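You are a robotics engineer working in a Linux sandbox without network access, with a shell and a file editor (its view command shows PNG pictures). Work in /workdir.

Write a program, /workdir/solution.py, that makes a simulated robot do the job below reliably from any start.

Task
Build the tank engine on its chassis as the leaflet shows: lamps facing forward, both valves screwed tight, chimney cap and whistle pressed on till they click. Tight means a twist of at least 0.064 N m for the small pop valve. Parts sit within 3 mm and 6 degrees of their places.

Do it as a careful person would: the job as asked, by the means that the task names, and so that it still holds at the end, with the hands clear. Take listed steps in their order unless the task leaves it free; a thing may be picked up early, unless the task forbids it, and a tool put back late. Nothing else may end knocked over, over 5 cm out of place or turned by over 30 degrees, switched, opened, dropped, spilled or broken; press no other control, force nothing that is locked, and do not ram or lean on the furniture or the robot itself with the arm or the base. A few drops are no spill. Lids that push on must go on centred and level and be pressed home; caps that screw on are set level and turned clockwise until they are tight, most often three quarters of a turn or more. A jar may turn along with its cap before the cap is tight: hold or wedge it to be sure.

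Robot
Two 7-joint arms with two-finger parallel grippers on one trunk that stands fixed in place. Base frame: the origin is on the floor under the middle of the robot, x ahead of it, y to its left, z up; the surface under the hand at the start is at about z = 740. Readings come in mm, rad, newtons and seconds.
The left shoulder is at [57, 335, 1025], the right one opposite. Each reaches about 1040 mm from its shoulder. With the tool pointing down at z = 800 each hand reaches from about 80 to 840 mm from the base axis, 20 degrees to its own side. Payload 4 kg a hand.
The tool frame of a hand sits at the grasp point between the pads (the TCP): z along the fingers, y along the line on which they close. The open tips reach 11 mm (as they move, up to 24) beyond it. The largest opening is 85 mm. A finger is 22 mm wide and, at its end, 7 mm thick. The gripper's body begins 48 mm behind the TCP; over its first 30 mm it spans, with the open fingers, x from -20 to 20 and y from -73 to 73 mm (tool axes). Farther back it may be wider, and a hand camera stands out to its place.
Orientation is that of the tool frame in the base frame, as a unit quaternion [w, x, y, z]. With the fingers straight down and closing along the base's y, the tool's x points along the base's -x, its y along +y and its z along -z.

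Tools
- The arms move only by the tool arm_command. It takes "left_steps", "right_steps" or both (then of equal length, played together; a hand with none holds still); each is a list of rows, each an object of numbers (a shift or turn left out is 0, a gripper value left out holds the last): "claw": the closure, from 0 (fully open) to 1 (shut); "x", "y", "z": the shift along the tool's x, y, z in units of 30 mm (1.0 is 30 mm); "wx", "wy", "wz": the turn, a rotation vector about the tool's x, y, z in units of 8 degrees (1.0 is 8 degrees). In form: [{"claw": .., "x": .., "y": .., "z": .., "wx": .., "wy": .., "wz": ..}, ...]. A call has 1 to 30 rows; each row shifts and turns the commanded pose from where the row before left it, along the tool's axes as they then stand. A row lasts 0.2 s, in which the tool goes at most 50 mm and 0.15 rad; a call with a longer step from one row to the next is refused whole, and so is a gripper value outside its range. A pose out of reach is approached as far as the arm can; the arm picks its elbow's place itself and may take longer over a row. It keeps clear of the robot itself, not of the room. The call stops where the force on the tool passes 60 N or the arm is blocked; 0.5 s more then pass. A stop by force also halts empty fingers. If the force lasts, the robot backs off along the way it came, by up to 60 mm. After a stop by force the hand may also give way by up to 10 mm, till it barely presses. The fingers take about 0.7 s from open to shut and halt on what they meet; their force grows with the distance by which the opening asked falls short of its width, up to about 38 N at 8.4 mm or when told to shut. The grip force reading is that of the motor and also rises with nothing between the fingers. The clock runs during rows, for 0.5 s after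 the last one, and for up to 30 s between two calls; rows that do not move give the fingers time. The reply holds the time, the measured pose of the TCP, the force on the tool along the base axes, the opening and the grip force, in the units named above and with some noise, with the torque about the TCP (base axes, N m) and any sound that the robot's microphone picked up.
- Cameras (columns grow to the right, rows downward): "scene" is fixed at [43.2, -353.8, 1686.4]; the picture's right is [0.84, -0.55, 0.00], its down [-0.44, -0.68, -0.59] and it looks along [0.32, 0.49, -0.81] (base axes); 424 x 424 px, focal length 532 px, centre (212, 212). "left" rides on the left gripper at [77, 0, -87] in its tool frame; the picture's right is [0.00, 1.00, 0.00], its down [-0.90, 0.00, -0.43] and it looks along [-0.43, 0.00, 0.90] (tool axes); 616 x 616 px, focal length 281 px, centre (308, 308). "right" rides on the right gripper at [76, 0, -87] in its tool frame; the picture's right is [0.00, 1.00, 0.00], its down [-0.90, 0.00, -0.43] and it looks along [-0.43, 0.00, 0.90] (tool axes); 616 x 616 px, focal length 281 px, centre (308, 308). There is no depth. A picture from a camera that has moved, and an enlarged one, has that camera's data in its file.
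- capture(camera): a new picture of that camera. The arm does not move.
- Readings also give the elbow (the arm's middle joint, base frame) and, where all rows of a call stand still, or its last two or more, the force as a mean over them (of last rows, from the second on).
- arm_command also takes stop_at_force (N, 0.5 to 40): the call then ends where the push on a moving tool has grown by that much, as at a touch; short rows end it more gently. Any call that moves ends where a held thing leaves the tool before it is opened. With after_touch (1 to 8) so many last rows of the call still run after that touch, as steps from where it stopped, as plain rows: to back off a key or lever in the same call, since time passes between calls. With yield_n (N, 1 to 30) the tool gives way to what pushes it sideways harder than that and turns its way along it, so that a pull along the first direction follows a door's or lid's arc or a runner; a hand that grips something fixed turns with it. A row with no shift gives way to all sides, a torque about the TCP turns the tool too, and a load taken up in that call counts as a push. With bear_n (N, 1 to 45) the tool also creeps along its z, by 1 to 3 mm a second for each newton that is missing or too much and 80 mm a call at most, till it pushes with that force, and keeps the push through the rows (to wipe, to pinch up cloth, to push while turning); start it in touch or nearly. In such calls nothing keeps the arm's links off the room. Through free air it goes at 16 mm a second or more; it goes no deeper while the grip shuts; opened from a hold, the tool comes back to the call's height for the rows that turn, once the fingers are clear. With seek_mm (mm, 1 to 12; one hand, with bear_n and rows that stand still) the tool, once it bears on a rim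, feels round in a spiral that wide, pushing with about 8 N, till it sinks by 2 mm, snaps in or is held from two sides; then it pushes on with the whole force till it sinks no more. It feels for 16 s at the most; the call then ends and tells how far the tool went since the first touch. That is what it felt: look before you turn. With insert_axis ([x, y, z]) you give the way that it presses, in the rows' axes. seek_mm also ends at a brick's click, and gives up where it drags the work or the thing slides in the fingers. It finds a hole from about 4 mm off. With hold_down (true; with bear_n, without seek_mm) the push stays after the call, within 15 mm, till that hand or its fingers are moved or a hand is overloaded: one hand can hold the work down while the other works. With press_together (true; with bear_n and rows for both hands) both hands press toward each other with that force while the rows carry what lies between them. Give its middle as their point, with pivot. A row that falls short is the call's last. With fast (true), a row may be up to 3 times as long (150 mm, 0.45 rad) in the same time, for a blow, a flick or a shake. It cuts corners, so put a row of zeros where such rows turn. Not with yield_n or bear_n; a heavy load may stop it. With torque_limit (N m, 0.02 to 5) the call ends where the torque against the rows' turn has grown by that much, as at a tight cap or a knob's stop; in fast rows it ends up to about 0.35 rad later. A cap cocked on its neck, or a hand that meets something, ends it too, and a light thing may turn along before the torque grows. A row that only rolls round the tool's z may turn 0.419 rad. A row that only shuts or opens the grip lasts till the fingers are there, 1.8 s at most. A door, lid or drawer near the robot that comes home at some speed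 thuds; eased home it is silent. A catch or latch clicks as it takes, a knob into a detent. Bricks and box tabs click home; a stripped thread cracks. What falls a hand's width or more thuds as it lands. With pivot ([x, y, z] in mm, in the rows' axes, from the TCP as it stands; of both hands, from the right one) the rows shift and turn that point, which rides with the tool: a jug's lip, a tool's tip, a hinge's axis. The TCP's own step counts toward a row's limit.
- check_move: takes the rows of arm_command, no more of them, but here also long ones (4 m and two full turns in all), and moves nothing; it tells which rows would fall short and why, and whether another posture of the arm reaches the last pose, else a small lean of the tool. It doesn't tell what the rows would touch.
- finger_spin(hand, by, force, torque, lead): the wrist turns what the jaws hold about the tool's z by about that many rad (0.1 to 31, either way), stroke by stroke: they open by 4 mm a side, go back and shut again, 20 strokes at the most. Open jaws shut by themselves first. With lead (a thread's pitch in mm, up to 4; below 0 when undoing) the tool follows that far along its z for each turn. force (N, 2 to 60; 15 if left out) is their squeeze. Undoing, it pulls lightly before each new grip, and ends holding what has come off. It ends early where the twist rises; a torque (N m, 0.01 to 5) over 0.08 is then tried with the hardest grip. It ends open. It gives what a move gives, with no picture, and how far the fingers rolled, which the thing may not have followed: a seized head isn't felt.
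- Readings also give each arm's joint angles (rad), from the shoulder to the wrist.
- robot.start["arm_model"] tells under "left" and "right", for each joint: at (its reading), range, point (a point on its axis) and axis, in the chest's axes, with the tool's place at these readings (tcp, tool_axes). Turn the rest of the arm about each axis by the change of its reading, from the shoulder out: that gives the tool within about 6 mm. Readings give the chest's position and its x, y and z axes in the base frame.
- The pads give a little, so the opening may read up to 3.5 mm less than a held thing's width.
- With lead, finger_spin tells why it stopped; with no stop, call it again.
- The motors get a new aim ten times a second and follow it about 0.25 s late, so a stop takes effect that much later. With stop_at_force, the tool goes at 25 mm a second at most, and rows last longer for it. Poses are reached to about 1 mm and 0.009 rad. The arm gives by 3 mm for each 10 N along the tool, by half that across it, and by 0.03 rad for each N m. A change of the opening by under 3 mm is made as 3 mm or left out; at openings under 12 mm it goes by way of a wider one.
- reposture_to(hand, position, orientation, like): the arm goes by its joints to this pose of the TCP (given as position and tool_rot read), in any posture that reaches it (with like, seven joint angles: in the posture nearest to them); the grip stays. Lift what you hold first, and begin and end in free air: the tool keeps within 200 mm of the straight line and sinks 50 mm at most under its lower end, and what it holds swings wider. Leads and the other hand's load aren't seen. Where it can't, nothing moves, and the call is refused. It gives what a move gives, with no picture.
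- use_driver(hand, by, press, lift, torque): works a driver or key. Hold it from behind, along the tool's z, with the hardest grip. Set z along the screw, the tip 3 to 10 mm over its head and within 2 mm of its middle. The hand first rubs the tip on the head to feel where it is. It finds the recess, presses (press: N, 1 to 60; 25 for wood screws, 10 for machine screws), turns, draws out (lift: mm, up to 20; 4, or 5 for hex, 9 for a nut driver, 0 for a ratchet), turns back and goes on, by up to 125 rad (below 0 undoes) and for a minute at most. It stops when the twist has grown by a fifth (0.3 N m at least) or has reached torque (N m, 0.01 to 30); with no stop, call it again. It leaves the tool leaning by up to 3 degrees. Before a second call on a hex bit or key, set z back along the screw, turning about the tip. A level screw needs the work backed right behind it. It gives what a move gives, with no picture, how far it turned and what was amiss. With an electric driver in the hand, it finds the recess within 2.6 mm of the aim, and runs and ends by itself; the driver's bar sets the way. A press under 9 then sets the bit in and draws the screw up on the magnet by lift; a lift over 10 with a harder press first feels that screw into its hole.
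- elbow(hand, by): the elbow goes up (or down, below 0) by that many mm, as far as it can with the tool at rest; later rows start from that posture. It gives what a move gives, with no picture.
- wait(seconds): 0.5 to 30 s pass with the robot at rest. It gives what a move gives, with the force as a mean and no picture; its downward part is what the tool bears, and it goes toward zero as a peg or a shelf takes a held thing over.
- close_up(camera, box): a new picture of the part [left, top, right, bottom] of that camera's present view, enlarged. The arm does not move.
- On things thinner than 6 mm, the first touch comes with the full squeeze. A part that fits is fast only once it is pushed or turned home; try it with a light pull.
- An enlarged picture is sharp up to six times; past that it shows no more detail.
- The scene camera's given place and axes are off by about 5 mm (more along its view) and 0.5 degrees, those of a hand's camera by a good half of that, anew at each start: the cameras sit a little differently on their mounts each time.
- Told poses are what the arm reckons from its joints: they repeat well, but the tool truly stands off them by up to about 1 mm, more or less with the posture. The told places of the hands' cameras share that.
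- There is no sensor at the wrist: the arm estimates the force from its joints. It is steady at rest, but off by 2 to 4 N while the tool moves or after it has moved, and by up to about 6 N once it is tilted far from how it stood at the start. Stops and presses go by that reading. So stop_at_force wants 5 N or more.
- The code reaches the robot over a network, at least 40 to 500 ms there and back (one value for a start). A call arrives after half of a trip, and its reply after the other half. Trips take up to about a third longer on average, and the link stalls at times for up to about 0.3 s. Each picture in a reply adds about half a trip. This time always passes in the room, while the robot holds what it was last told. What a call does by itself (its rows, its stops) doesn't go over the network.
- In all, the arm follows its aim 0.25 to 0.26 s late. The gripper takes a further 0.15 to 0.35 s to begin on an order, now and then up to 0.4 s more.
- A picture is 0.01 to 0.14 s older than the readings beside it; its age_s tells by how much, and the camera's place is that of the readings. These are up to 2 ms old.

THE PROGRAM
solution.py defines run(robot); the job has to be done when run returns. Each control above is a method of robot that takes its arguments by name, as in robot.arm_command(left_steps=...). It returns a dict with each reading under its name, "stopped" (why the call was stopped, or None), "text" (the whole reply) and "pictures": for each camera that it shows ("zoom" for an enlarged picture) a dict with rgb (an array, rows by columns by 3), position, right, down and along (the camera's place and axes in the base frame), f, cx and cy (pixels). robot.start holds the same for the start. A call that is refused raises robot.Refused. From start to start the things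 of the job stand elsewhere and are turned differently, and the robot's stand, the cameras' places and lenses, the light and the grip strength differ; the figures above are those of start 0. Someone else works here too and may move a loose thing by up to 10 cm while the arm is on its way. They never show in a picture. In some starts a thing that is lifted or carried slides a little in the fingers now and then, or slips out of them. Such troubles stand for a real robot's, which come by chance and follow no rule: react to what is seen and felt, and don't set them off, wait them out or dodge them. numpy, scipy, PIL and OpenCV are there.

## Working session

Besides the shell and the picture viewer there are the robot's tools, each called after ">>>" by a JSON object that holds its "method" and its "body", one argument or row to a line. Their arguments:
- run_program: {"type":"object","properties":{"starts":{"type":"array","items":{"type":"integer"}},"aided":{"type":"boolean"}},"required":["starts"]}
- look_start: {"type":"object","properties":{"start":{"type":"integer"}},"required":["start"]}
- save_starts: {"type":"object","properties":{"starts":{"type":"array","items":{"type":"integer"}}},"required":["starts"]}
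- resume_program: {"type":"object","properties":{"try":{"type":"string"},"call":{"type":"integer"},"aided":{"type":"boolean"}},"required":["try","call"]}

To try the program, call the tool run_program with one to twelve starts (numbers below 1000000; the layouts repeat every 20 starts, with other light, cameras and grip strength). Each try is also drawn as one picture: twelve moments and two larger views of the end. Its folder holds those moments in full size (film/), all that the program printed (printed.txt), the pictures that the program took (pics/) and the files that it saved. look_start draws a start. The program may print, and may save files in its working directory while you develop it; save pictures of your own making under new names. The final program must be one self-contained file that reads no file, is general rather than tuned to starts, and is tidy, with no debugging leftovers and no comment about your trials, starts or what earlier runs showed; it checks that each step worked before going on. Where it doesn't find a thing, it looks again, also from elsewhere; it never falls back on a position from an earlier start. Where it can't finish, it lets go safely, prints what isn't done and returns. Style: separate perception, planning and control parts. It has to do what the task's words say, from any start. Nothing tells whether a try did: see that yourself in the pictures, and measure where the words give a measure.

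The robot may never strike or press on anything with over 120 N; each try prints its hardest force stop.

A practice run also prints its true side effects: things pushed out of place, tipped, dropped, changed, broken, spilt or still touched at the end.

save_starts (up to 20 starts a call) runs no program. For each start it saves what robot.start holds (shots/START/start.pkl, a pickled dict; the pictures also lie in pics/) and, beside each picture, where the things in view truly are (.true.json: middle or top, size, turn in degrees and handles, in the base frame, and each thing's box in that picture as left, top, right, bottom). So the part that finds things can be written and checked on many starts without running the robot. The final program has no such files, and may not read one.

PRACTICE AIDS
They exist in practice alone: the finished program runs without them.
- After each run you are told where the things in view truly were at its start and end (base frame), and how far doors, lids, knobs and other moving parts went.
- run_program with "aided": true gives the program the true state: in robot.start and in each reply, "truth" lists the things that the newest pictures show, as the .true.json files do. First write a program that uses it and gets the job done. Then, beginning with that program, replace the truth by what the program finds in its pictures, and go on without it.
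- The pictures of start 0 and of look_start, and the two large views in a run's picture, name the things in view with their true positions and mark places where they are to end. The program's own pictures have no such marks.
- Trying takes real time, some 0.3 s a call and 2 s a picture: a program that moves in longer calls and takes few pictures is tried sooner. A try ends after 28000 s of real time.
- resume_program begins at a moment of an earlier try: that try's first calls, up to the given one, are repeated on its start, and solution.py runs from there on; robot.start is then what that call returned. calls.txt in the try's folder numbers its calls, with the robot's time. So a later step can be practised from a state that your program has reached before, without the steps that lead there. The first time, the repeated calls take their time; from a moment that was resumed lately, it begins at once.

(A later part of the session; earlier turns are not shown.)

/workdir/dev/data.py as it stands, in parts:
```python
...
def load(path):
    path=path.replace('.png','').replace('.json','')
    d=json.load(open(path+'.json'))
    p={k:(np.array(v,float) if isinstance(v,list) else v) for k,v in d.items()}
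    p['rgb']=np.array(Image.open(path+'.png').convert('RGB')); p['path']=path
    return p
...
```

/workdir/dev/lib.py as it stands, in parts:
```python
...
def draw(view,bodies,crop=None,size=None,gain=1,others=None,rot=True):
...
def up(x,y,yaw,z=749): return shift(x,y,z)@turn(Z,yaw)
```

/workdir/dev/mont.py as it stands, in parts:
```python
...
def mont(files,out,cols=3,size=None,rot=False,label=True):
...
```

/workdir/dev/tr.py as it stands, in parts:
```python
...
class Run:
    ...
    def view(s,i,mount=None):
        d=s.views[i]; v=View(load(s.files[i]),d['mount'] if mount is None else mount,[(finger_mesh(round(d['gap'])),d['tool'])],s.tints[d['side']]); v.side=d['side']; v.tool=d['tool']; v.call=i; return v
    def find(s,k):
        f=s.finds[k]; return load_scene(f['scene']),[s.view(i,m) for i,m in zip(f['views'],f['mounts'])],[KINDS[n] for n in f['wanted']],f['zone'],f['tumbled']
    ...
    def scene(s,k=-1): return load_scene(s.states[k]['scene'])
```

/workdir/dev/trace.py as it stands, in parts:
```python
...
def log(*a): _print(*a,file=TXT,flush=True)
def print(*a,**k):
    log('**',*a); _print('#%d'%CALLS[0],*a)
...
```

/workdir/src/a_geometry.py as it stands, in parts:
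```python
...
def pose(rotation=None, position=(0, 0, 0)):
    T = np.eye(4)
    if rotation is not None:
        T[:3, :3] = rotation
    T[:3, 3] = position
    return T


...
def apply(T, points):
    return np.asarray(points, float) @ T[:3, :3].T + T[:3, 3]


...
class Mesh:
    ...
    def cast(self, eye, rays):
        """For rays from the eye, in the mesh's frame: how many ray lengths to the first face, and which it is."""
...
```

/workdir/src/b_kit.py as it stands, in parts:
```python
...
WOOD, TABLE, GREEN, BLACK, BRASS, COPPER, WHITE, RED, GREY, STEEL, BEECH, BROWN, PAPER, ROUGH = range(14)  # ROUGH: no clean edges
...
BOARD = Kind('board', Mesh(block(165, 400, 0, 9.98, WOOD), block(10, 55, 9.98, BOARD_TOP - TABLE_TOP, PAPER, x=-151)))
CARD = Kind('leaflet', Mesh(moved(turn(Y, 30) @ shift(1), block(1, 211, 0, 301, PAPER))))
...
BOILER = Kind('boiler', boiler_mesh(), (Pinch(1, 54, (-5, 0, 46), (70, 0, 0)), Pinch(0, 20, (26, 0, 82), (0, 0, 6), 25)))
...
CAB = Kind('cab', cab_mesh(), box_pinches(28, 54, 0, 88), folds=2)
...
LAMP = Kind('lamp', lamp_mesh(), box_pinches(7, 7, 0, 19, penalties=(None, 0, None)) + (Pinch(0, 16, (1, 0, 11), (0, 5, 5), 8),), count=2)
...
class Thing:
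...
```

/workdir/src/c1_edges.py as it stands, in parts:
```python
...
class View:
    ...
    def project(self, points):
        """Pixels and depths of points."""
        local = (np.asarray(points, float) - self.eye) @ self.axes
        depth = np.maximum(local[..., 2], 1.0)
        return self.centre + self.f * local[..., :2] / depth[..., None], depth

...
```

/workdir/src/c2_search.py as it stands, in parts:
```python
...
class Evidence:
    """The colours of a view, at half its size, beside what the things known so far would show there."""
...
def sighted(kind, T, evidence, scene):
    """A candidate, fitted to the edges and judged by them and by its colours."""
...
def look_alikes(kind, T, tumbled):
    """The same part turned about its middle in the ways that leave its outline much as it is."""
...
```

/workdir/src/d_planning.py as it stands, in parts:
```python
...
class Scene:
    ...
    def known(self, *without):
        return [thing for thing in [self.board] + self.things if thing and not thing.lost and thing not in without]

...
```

```bash
cd /workdir; awk '/== \[0\]/{f=1} f' runs/012_start0/trace.txt | cut -c1-230 | head -108
```

```text
== [0] left side tank  call 213
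  plan side tank left cost 8 w 26.0 take[3 p4.0 yaw -90 lean 15] leave[4 p4.0 yaw -92 lean 15] tip [6.2 -0.0 28.2] to [424 237 845] 3.4s
   #214 check ['row 3, 4, 5, 6, 7, 8, 9, 10, 11, 12 (row 3: joint 1 at its end (1 is at the shoulder); short by 18.0 mm and 0.209 rad; another posture of the arm reaches the last pose)']
** left side tank: the left arm cannot take the planned grip
== [1] left side tank  call 214
  plan side tank left cost 10 w 26.0 take[8 p4.0 yaw 90 lean 1] leave[1 p4.0 yaw 88 lean 0] tip [0.0 0.0 32.0] to [424 237 845] 0.2s
   #218 arm_ l n8  t355 [379.3 499.3 849.0] F [1 0 1] g 34.0 0.1  
  read side tank [378.6 499.8 748.7] yaw -90 tilt 0 s0.82 g0.79 m1.21 
  fit[46] confirm side tank [55] at [378.5 499.8 748.4] d [-0.0 -0.0 -0.3] [0.0 0.0 -0.0] sup 0.69 n567 
   #220 arm_ l n1  t357 [378.4 499.9 849.1] F [2 -1 1] g 34.0 0.0  
   #221 arm_ l n12 stop=8.0 t360 [378.6 500.2 804.0] F [-1 -0 1] g 34.0 0.0  
  read side tank [378.3 499.3 748.4] yaw -90 tilt 0 s0.82 g0.73 m1.19 
  fit[47] confirm side tank [56] at [378.3 499.4 748.1] d [-0.0 0.1 -0.3] [-0.0 0.0 -0.0] sup 0.71 n557 
   #223 arm_ l n1  t363 [378.7 500.3 804.4] F [-0 0 1] g 26.0 34.7  
   #225 arm_ l n16  t368 [423.7 236.7 914.3] F [1 -1 -1] g 26.0 35.0  
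  fit[48] gauge side tank [57] at [423.6 236.5 857.9] d [0.2 0.6 -0.5] [0.1 -0.1 0.1] sup 0.66 n623 
  fit[49] line_up chassis [57] at [382.7 236.8 748.5] d [0.4 -1.4 -0.0] [0.1 -0.0 -0.1] sup 0.58 n170 
   #227 arm_ l n1  t369 [425.3 235.5 914.5] F [0 -1 0] g 26.0 35.2  
   #228 arm_ l n7 stop=8.0 t372 [424.9 235.7 887.4] F [2 -1 -2] g 26.0 35.3  
   #229 arm_ l n8 stop=8.0 t374 [424.9 235.2 877.7] F [2 0 -1] g 26.0 35.1 row 8: TOUCH 
**   PUT left side tank [ 0.2 -0.2 -0.2]
   #230 arm_ l n1  t376 [424.9 235.2 877.4] F [2 0 1] g 34.5 0.1  
   #231 arm_ l n3  t378 [424.3 235.8 922.4] F [0 -2 -1] g 34.5 0.1  
  fit[50] verify side tank [58] at [424.6 235.2 820.8] d [0.2 -1.5 -0.6] [0.3 0.4 -0.4] sup 0.61 n541 
== [2] right side tank  call 232
  plan side tank left cost 16 w 26.0 take[7 p4.0 yaw -90 lean 45] leave[7 p4.0 yaw -92 lean 45] tip [4.0 -0.0 36.7] to [340 240 845] 0.1s
   #233 check ['row 8, 9, 10, 11, 12 (row 8: joint 1 at its end (1 is at the shoulder); short by 6.0 mm and 0.052 rad; another posture of the arm reaches the last pose)']
** right side tank: the left arm cannot take the planned grip
== [3] right side tank  call 233
  plan side tank left cost 16 w 26.0 take[9 p4.0 yaw 90 lean 15] leave[6 p4.0 yaw 88 lean 15] tip [4.9 -0.0 33.0] to [340 240 845] 0.1s
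   #234 check ['row 10, 11, 12 (row 10: joint 1, 7 at its end (1 is at the shoulder); short by 22.0 mm and 0.017 rad; another posture of the arm reaches the last pose)']
** right side tank: the left arm cannot take the planned grip
== [4] right side tank  call 234
  plan side tank left cost 27 w 26.0 take[23 p4.0 yaw 90 lean 15] leave[3 p4.0 yaw 88 lean 15] tip [-4.9 0.0 33.0] to [340 240 845] 0.1s
   #238 arm_ l n8  t383 [318.3 498.5 850.1] F [2 -0 1] g 34.5 0.1  
  read side tank [318.7 500.2 748.5] yaw -90 tilt 0 s0.84 g0.84 m1.27 
  fit[51] confirm side tank [59] at [318.7 500.5 748.0] d [-0.0 0.2 -0.4] [0.0 0.0 0.0] sup 0.75 n562 
   #240 arm_ l n1  t385 [318.7 498.9 850.0] F [2 -1 2] g 34.5 0.1  
   #241 arm_ l n12 stop=8.0 t389 [318.3 499.3 803.7] F [4 -1 1] g 34.5 0.2  
  read side tank [318.5 500.0 748.3] yaw -90 tilt 0 s0.86 g0.91 m1.32 
  fit[52] confirm side tank [60] at [318.5 500.2 747.9] d [0.0 0.2 -0.4] [0.1 -0.0 -0.0] sup 0.81 n530 
   #243 arm_ l n1  t391 [318.4 499.2 804.0] F [3 -1 1] g 26.0 34.0  
   #245 arm_ l n15  t396 [340.2 237.4 913.1] F [0 -1 -2] g 26.0 33.9  
  fit[53] gauge side tank [61] at [340.6 238.8 856.8] d [0.3 0.2 -0.5] [-0.1 -0.0 -0.0] sup 0.71 n554 
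  fit[54] line_up chassis [61] at [382.8 236.6 748.5] d [0.5 -1.5 -0.0] [0.0 -0.0 -0.0] sup 0.70 n57 
   #247 arm_ l n1  t397 [340.2 237.6 913.0] F [0 -1 -1] g 26.0 33.8  
   #248 arm_ l n7 stop=8.0 t400 [340.5 237.0 886.7] F [2 -1 -0] g 26.0 34.8  
   #249 arm_ l n1  t401 [340.6 237.0 887.7] F [0 0 -1] g 26.0 34.0  
   #250 arm_ l n8 stop=8.0 t403 [340.9 237.5 877.1] F [2 -2 1] g 26.0 33.7 row 8: TOUCH 
**   PUT right side tank [ 0.3  0.3 -0.7]
   #251 arm_ l n1  t405 [340.7 237.0 876.9] F [1 -1 2] g 34.5 0.1  
   #252 arm_ l n3  t406 [340.6 237.0 922.4] F [1 -1 1] g 34.5 0.0  
  fit[55] verify side tank [62] at [340.8 238.2 820.2] d [0.4 -1.4 -1.3] [0.3 -0.4 -0.1] sup 0.69 n533 
== [5] boiler  call 253
  plan boiler left cost 26 w 54.0 take[5 p4.0 yaw 90 lean 30] leave[5 p4.0 yaw 88 lean 30] tip [52.5 -0.0 38.8] to [382 219 868] 3.4s
   #257 arm_ l n8  t414 [505.8 141.6 849.7] F [2 1 0] g 62.3 0.2  
  read boiler [505.5 205.4 748.3] yaw -90 tilt 0 s0.66 g0.40 m0.86 
  fit[56] confirm boiler [63] at [505.4 205.7 748.0] d [-0.1 0.4 -0.3] [0.0 0.1 0.0] sup 0.50 n367 
   #259 arm_ l n1  t417 [505.2 142.4 850.0] F [2 -2 0] g 62.3 0.1  
   #260 arm_ l n12 stop=8.0 t420 [505.2 142.9 803.4] F [1 -2 2] g 62.3 0.1  
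  read boiler [505.7 205.3 748.2] yaw -90 tilt 0 s0.71 g0.37 m0.89 
  fit[57] confirm boiler [64] at [505.7 205.8 748.0] d [0.0 0.5 -0.2] [0.1 0.0 0.0] sup 0.64 n258 
   #262 arm_ l n1  t423 [505.2 142.7 803.9] F [-0 -2 3] g 54.1 33.8  
   #264 arm_ l n13  t427 [379.9 156.3 927.7] F [2 -1 0] g 44.4 0.1 row 13: the held thing left the tool 
** boiler: the boiler slipped out of the fingers
   #266 arm_ l n3  t429 [379.7 156.3 983.6] F [1 -1 1] g 44.4 0.0  
   #267 arm_ l n8  t431 [401.8 380.3 966.0] F [1 -2 0] g 84.9 0.1  
   #270 arm_ l n7  t435 [293.6 354.9 965.4] F [-0 -2 2] g 84.9 0.0  
   #273 arm_ l n9  t439 [349.3 660.2 1078.9] F [2 -2 1] g 84.9 0.1  
   #275 arm_ r n17  t444 [469.7 83.3 965.4] F [0 -3 1] g 85.1 0.0  
  fit[60] doubt side tank [65, 66, 67] at [424.7 235.4 821.3] d [0.4 -1.3 -0.2] [-1.3 -1.2 0.0] sup 0.23 n847 
  read boiler [504.9 236.5 837.9] yaw 155 tilt 163 s0.37 g0.67 m0.70 FLIP from m0.57
  read boiler [504.9 236.5 837.9] yaw 155 tilt 163 s0.37 g0.67 m0.70 FLIP from m0.57
find[4] [65, 66, 67] 1 of 1 NOT [] 17s
== [6] boiler  call 276
** boiler: no grip is free for the boiler
   #278 arm_ r n17  t467 [328.5 -560.5 1078.2] F [1 -0 0] g 85.1 0.0  
   #280 arm_ l n9  t470 [419.7 376.4 965.3] F [0 -1 -1] g 84.9 0.1  
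   #283 arm_ l n12  t476 [368.4 174.4 966.0] F [0 -2 1] g 84.9 0.1  
   #286 arm_ l n18  t481 [350.3 660.8 1080.0] F [1 -1 0] g 84.9 0.1  
   #288 arm_ r n17  t486 [559.2 90.0 965.8] F [0 -2 -1] g 85.1 0.1  
  fit[63] doubt boiler [68, 69, 70] at [504.9 236.7 838.1] d [0.0 0.2 0.2] [-0.1 -0.1 -0.2] sup 0.24 n971 
  fit[64] doubt side tank [68, 69, 70] at [425.0 238.0 822.5] d [0.6 1.3 1.1] [1.0 0.8 0.0] sup 0.33 n1778 
  read boiler [511.7 238.5 839.3] yaw -153 tilt 170 s0.26 g0.39 m0.45 
  read boiler [368.1 193.3 748.8] yaw -109 tilt 0 s0.18 g0.50 m0.44 
  read boiler [415.8 202.8 825.6] yaw 67 tilt 91 s0.21 g0.43 m0.43 
  read boiler [414.1 200.8 832.1] yaw 77 tilt 82 s0.21 g0.44 m0.43 
** find[5] [68, 69, 70] 0 of 1 NOT ['boiler'] 14s
== [7] boiler  call 289
   #291 arm_ r n10  t504 [346.0 -195.0 961.3] F [2 -0 -1] g 85.1 0.0  
   #294 arm_ r n6  t507 [533.1 -194.8 961.0] F [-1 -1 1] g 85.1 0.1  
   #297 arm_ r n6  t511 [560.5 -34.8 961.3] F [2 -3 -1] g 85.1 0.1  
   #300 arm_ r n6  t514 [384.7 3.2 962.6] F [2 -1 1] g 85.1 0.0  
   #303 arm_ r n6  t517 [374.5 173.1 960.9] F [1 -2 -1] g 85.1 0.1  
   #306 arm_ r n13  t522 [533.3 68.1 962.4] F [-0 -1 -0] g 85.1 0.1  
   #309 arm_ r n17  t527 [329.0 -559.6 1079.6] F [1 -0 -0] g 85.1 0.1  
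   #311 arm_ l n13  t532 [456.8 199.8 961.9] F [2 -0 1] g 84.9 0.0  
   #314 arm_ l n7  t536 [241.7 228.0 961.8] F [2 -3 0] g 84.9 0.0  
   #317 arm_ l n6  t539 [269.8 330.0 962.1] F [0 -1 1] g 84.9 0.0  
   #320 arm_ l n6  t542 [428.4 358.3 961.4] F [1 -1 0] g 84.9 0.1  
   #323 arm_ l n5  t545 [426.7 489.8 961.5] F [1 -1 0] g 84.9 0.0  
   #326 arm_ l n6  t548 [241.4 489.8 962.6] F [2 1 1] g 84.9 0.0  
  fit[86] doubt cab [80] at [522.7 377.5 747.2] d [0.4 0.1 -0.5] [0.5 -0.3 -2.7] sup 0.33 n487 
  read lamp [440.8 263.4 872.6] yaw -117 tilt 115 s0.51 g0.72 m0.87 
  read boiler [510.5 239.6 838.4] yaw 158 tilt 171 s0.28 g0.49 m0.53 
  read boiler [398.3 250.0 921.1] yaw 79 tilt 164 s0.37 g0.31 m0.53 FLIP from m0.46
  read boiler [394.8 270.0 749.2] yaw 78 tilt 0 s0.19 g0.43 m0.41 
** find[6] [71, 72, 73, 74, 75, 76, 77, 78, 79, 80, 81, 82] 1 of 2 NOT ['boiler'] 27s
```

View /workdir/runs/012_start0/film.png

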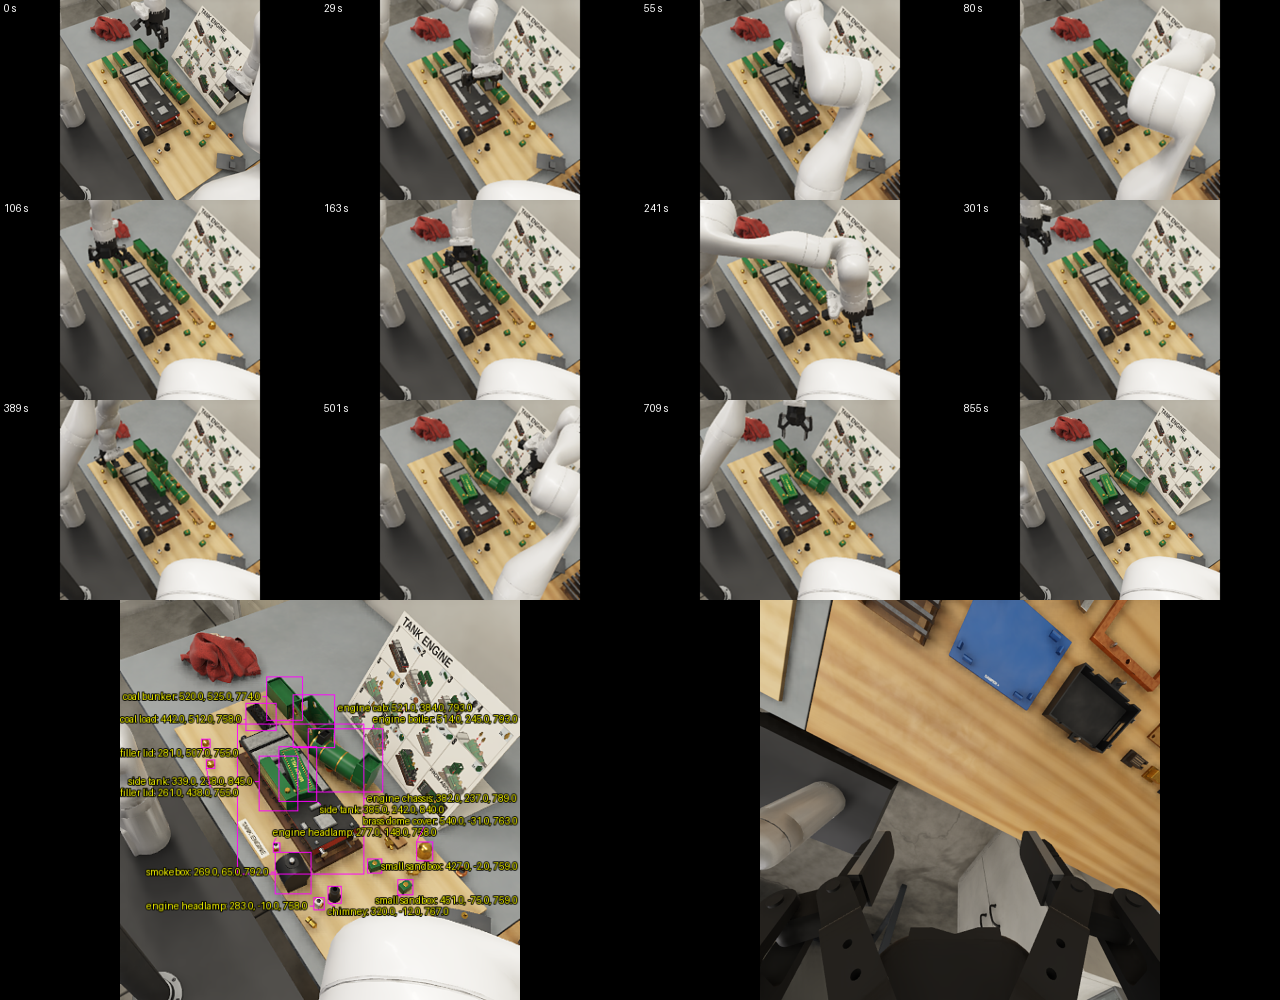

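```bash
cd /workdir; cat > /tmp/a.py <<'EOF'
exec(open('/workdir/dev/tr.py').read())
r=Run('012')
st=pickle.load(open('shots/0/start.pkl','rb'))
for s in ('left','right'):
    m=st['arm_model'][s]; print(s,'range',np.array(m['range']).T); print(np.column_stack([m['at'],m['point'],m['axis']])); print(m['tcp'])
for x in r.states[:9]:
    d=x['readings']; print(x['calls'],np.array(d['left_position']),np.array(d['left_joint angles']),np.array(d['left_elbow']),'|',np.array(d['right_joint angles']))
s=r.scene(0); print([(t.kind.name,t.pose[:3,3].round()) for t in s.things if t.kind in (CARD,CAB,LAMP)])
EOF
python /tmp/a.py; grep -n "read \(cab\|lamp\)" runs/012_start0/trace.txt | head
```

```text
left range [[-3.05 -2.2  -3.05  0.03 -3.05 -2.04 -3.05]
 [ 3.05  2.2   3.05  2.53  3.05  2.04  3.05]]
[[  -0.51   60.    330.   -128.4     0.      0.     -1.  ]
 [   0.33   57.4   334.7     0.     -0.49    0.87    0.  ]
 [  -0.81  113.9   373.9   198.9     0.28    0.16    0.95]
 [   1.61  171.9   401.5   399.3     0.26    0.94   -0.24]
 [   0.25  360.    328.9   346.3     0.91   -0.32   -0.26]
 [   1.3   456.4   294.8   318.5     0.33    0.94   -0.  ]
 [   2.8   456.8   294.5   151.1     0.     -0.     -1.  ]]
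[457.1, 294.3, 9.0]
right range [[-3.05 -2.2  -3.05  0.03 -3.05 -2.04 -3.05]
 [ 3.05  2.2   3.05  2.53  3.05  2.04  3.05]]
[[   0.09   60.   -330.   -128.4     0.      0.      1.  ]
 [   0.61   60.5  -335.4     0.     -0.09    1.      0.  ]
 [  -0.64  180.5  -330.5   172.9    -0.57   -0.05   -0.82]
 [   1.21  296.3  -314.5   347.9    -0.56    0.75    0.34]
 [   0.35  451.2  -177.6   320.5    -0.76   -0.63    0.14]
 [   1.43  531.6  -110.3   305.4    -0.64    0.77   -0.  ]
 [   2.45  531.5  -110.4   138.     -0.      0.      1.  ]]
[531.5, -110.5, -4.1]
213 [201.2 648.  973.5] [-3.06 -0.53 -1.54  1.99 -0.48  1.04  2.75] [ 276.3  301.1 1385.1] | [-0.33  0.1   0.43  1.65 -0.04  1.4   1.29]
214 [201.2 648.  973.5] [-3.06 -0.53 -1.54  1.99 -0.48  1.04  2.75] [ 276.3  301.1 1385.1] | [-0.33  0.1   0.43  1.65 -0.04  1.4   1.29]
232 [424.3 235.8 922.4] [-2.08 -0.64 -1.81  1.9  -0.69  1.18  2.13] [ 173.    99.  1357.9] | [-0.33  0.1   0.43  1.65 -0.04  1.4   1.29]
233 [424.3 235.8 922.4] [-2.08 -0.64 -1.81  1.9  -0.69  1.18  2.13] [ 173.    99.  1357.9] | [-0.33  0.1   0.43  1.65 -0.04  1.4   1.29]
234 [424.3 235.8 922.4] [-2.08 -0.64 -1.81  1.9  -0.69  1.18  2.13] [ 173.    99.  1357.9] | [-0.33  0.1   0.43  1.65 -0.04  1.4   1.29]
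253 [340.6 237.  922.4] [-1.64 -0.79 -1.5   2.06 -0.58  1.16  1.99] [  68.2   26.8 1316.9] | [-0.33  0.1   0.43  1.65 -0.04  1.4   1.29]
276 [ 349.1  659.8 1079.2] [-1.44  0.45 -0.95  1.36  0.36  1.51  1.83] [  75.1  508.8 1405.9] | [ 0.46  0.71 -0.26  1.18 -0.22  1.25  1.56]
289 [ 350.4  660.5 1080.2] [-0.78  0.31  0.1   1.38 -0.03  1.46 -1.73] [ 146.8  423.9 1426.1] | [ 0.45  0.83 -0.19  0.94 -0.24  1.28  1.34]
363 [182.6 600.3 923. ] [-2.    0.3  -0.64  2.09 -0.19  0.93  2.02] [   3.1  439.  1426.9] | [-0.31  0.1   0.46  1.65 -0.05  1.4   1.56]
[('leaflet', array([622., 209., 739.])), ('lamp', array([283.,  -9., 749.])), ('cab', array([522., 377., 748.]))]
46:  read lamp [283.3 -8.8 748.6] yaw -72 tilt 0 s0.49 g0.45 m0.72 
52:  read lamp [283.3 -8.8 748.5] yaw -72 tilt 0 s0.50 g0.45 m0.72 
70:  read cab [522.2 377.4 747.7] yaw 180 tilt 0 s0.75 g0.33 m0.91 
71:  read lamp [383.3 497.9 748.8] yaw -2 tilt 0 s0.36 g0.36 m0.54 
72:  read lamp [383.9 532.3 748.9] yaw -12 tilt 0 s0.31 g0.34 m0.47 
73:  read lamp [388.2 533.6 771.8] yaw 45 tilt 157 s0.44 g0.08 m0.48 FLIP from m0.45
74:  read lamp [385.7 473.8 772.1] yaw -79 tilt 180 s0.46 g0.00 m0.46 FLIP from m0.44
138:  read lamp [640.3 253.4 739.1] yaw 56 tilt 0 s0.33 g0.42 m0.54 FLIP from m0.46
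243:  read lamp [440.8 263.4 872.6] yaw -117 tilt 115 s0.51 g0.72 m0.87 
266:  read cab [522.9 383.7 747.9] yaw 177 tilt 0 s0.68 g0.38 m0.87 
```

```bash
cd /workdir; cat > /tmp/a.py <<'EOF'
exec(open('/workdir/dev/tr.py').read())
r=Run('012'); s=r.scene(0); _,views,w,zone,_=r.find(1)
ims=[]
for kind,T in [(LAMP,up(277.3,147.6,-118)),(LAMP,up(283,-9,-73)),(CAB,up(522,377.4,0))]:
    ev=[Evidence(v,[t for t in s.known() if np.linalg.norm(t.pose[:3,3]-T[:3,3])>8]) for v in views]
    x=sighted(kind,T,ev,s); print(kind.name,x[1:],x.thing.pose[:3,3],[round(sighted(kind,U,ev,s).merit,2) for U in look_alikes(kind,T,False)])
    vs=sorted(views,key=lambda v:np.linalg.norm(v.project(T[:3,3])[0]-308))[:2]
    for v in vs:
        ims.append(draw(v,[x.thing.body],crop=2.2 if kind is LAMP else 1.2,size=300,others=[],rot=False)); print(v.side,v.f,v.tints[-1:], np.array(v.rgb[tuple(v.project(apply(T,[5,5,18.7]))[0].astype(int)[::-1].clip(0,615))]))
mont(ims,'/tmp/m.png',3)
EOF
python /tmp/a.py
```

```text
lamp (0.39521171313809267, 0.36829194761427325, 0.5793576869452293) [277.31 149.22 749.69] [0.43, 0.5, 0.43]
right 574.1 [[np.float32(5.1532917), np.float32(0.1383276), np.float32(0.3049736)]] [201 195 181]
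left 581.8 [[np.float32(5.2574954), np.float32(0.103634834), np.float32(0.26093006)]] [234 235 231]
lamp (0.494367575758921, 0.44358871530142696, 0.7161619334096345) [283.33  -8.79 748.53] [0.58, 0.56, 0.59]
right 566.6 [[np.float32(5.1532917), np.float32(0.1383276), np.float32(0.3049736)]] [203 199 187]
right 566.6 [[np.float32(5.1532917), np.float32(0.1383276), np.float32(0.3049736)]] [213 207 196]
cab (0.7658192671660389, 0.3642257537755803, 0.9479321440538291) [522.15 377.11 747.71] []
left 581.8 [[np.float32(5.2574954), np.float32(0.103634834), np.float32(0.26093006)]] [122 106  79]
left 579.8 [[np.float32(5.2574954), np.float32(0.103634834), np.float32(0.26093006)]] [122 107  79]
```

View /tmp/m.png

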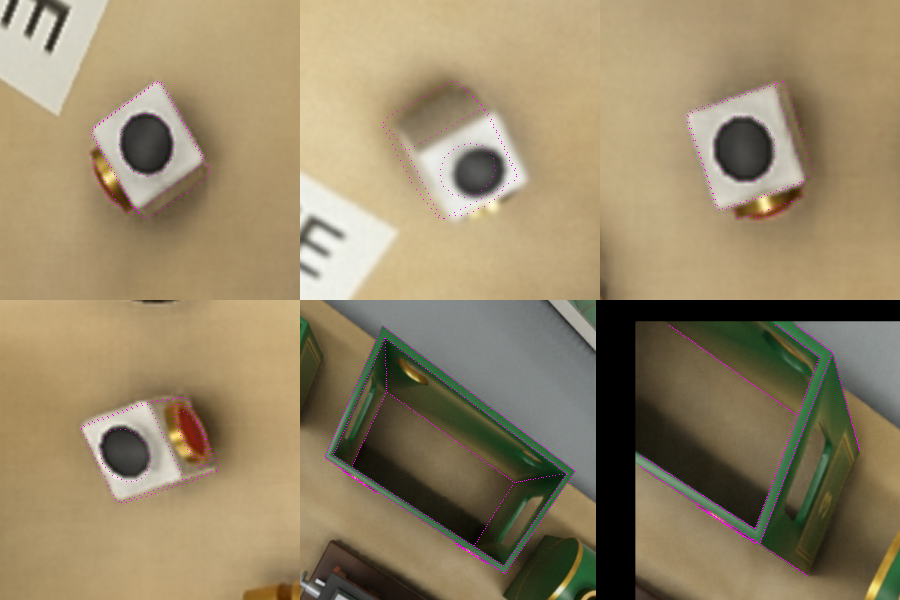

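```bash
cd /workdir; cat > /tmp/a.py <<'EOF'
exec(open('/workdir/dev/tr.py').read())
r=Run('012'); s=r.scene(0); s.things.append(Thing(LAMP,up(277.3,149.2,-118)))
from collections import defaultdict
D=defaultdict(list); names='WOOD TABLE GREEN BLACK BRASS COPPER WHITE RED GREY STEEL BEECH BROWN PAPER ROUGH'.split()
for i in range(11,35):
    v=r.view(i); e=Evidence(v,s.known()); n=e.size[0]
    small=cv2.resize(v.rgb,(n,n),interpolation=cv2.INTER_AREA); R,G,B=np.log(small.astype('f4')+12).transpose(2,0,1)
    F=np.stack([G,R-G,G-B],-1).reshape(-1,3)-np.array(v.tints[-1])
    for t in s.things+[s.board]:
        if t.kind in(CARD,): continue
        reach,face=v.cast(*t.body,e.rays); m=(face>=0)&(reach<=e.depth+1e-3)&e.open
        side=abs(t.kind.mesh.normals[face]@t.pose[2,:3])<.5
        for mat in np.unique(t.kind.mesh.colours):
            for sd in (0,1):
                mm=cv2.erode((m&(t.kind.mesh.colours[face]==mat)&(side==sd)).astype('u1').reshape(n,n),np.ones((3,3),'u1')).ravel()>0
                if mm.any(): D[names[mat],sd,t.kind.name if t.kind in(CAB,LAMP,BOILER,BOARD) else ''].append(np.column_stack([F[mm],e.layers[mat][mm],e.layers[WOOD][mm]]))
for k in sorted(D):
    a=np.concatenate(D[k])
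    if len(a)>60 and (a[:,3].mean()<.85 or k[0]=='WOOD'): print(k,len(a),'fit %.2f wood %.2f'%tuple(a[:,3:].mean(0)),*[np.percentile(a[:,j],[3,25,50,75,97]) for j in range(3)])
EOF
python /tmp/a.py
```

```text
('BEECH', 1, '') 128 fit 0.00 wood 0.00 [-1.34 -1.24 -1.19 -1.13 -0.92] [0.1  0.22 0.23 0.24 0.25] [0.03 0.17 0.19 0.21 0.25]
('BLACK', 1, '') 5847 fit 0.48 wood 0.00 [-1.77 -1.59 -1.49 -1.34 -0.76] [-0.12 -0.04  0.01  0.04  0.08] [-0.27 -0.17 -0.07 -0.02  0.07]
('BLACK', 1, 'boiler') 118 fit 0.00 wood 0.00 [-1.79 -1.68 -1.65 -1.62 -0.81] [0.01 0.04 0.04 0.06 0.08] [-0.    0.02  0.05  0.07  0.13]
('BRASS', 0, 'boiler') 2110 fit 0.67 wood 0.05 [-0.63 -0.33 -0.18  0.01  0.41] [-0.91 -0.36  0.03  0.1   0.14] [-0.1   0.24  0.42  0.56  0.63]
('BRASS', 1, '') 2892 fit 0.74 wood 0.01 [-1.03 -0.68 -0.54 -0.45 -0.31] [-0.22  0.19  0.25  0.28  0.33] [0.24 0.62 0.78 0.89 0.98]
('BRASS', 1, 'boiler') 89 fit 0.54 wood 0.18 [-1.25 -0.84 -0.56 -0.34 -0.05] [-1.04 -0.31  0.06  0.16  0.25] [-0.04  0.26  0.33  0.44  0.54]
('COPPER', 0, 'boiler') 2742 fit 0.21 wood 0.17 [-1.13 -0.04  0.14  0.26  0.34] [-0.61 -0.04  0.07  0.15  0.35] [-0.26  0.05  0.17  0.23  0.6 ]
('COPPER', 1, '') 248 fit 0.56 wood 0.00 [-1.51 -1.38 -1.27 -1.17 -1.  ] [-0.1   0.18  0.27  0.36  0.41] [-0.25 -0.1  -0.01  0.1   0.16]
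('COPPER', 1, 'boiler') 989 fit 0.33 wood 0.00 [-1.31 -1.09 -0.95 -0.71 -0.42] [-0.79 -0.58 -0.32  0.3   0.43] [0.   0.21 0.32 0.54 0.73]
('GREEN', 1, '') 22763 fit 0.24 wood 0.05 [-1.03 -0.84 -0.62 -0.45 -0.29] [-0.64 -0.18 -0.09 -0.02  0.04] [0.15 0.2  0.23 0.27 0.35]
('GREEN', 1, 'cab') 31013 fit 0.65 wood 0.09 [-1.4  -0.93 -0.73 -0.54 -0.26] [-0.93 -0.49 -0.29 -0.11  0.03] [-0.    0.19  0.24  0.29  0.4 ]
('GREY', 1, '') 8815 fit 0.65 wood 0.00 [-1.65 -0.77 -0.38 -0.22  0.16] [-0.17 -0.14 -0.12 -0.11 -0.05] [-0.32 -0.26 -0.24 -0.21 -0.14]
('PAPER', 0, 'board') 11239 fit 0.79 wood 0.01 [-0.69  0.06  0.24  0.29  0.35] [-0.13 -0.12 -0.11 -0.1  -0.07] [-0.25 -0.24 -0.22 -0.2  -0.14]
('ROUGH', 0, '') 12570 fit 0.79 wood 0.08 [-1.92 -1.41 -1.03 -0.55  0.14] [-0.15 -0.12 -0.1  -0.03  0.55] [-0.3  -0.26 -0.24 -0.17  0.07]
('ROUGH', 0, 'boiler') 306 fit 0.24 wood 0.03 [-1.44 -1.21 -1.06 -0.78  0.19] [-0.55 -0.41 -0.29 -0.18  0.11] [-0.17 -0.12 -0.05  0.05  0.32]
('ROUGH', 1, '') 41105 fit 0.82 wood 0.02 [-2.25 -1.8  -1.52 -1.17 -0.56] [-0.06  0.07  0.13  0.19  0.77] [-0.21 -0.1  -0.04  0.04  0.14]
('ROUGH', 1, 'boiler') 133 fit 0.00 wood 0.00 [-1.58 -1.48 -1.4  -1.32 -1.16] [-0.67 -0.61 -0.55 -0.43 -0.08] [0.18 0.36 0.52 0.59 0.71]
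('STEEL', 1, '') 3121 fit 0.63 wood 0.06 [-1.11 -0.7  -0.57 -0.49 -0.29] [-0.1  -0.08 -0.06 -0.02  0.02] [-0.24 -0.21 -0.18 -0.13 -0.04]
('WHITE', 1, 'lamp') 740 fit 0.05 wood 0.78 [-0.79 -0.55 -0.46 -0.35  0.01] [-0.06 -0.    0.02  0.04  0.07] [-0.14 -0.05 -0.02  0.01  0.06]
('WOOD', 0, 'board') 845908 fit 0.96 wood 0.96 [-0.67 -0.09  0.    0.05  0.14] [-0.03 -0.01  0.    0.01  0.04] [-0.05 -0.02  0.    0.03  0.07]
```

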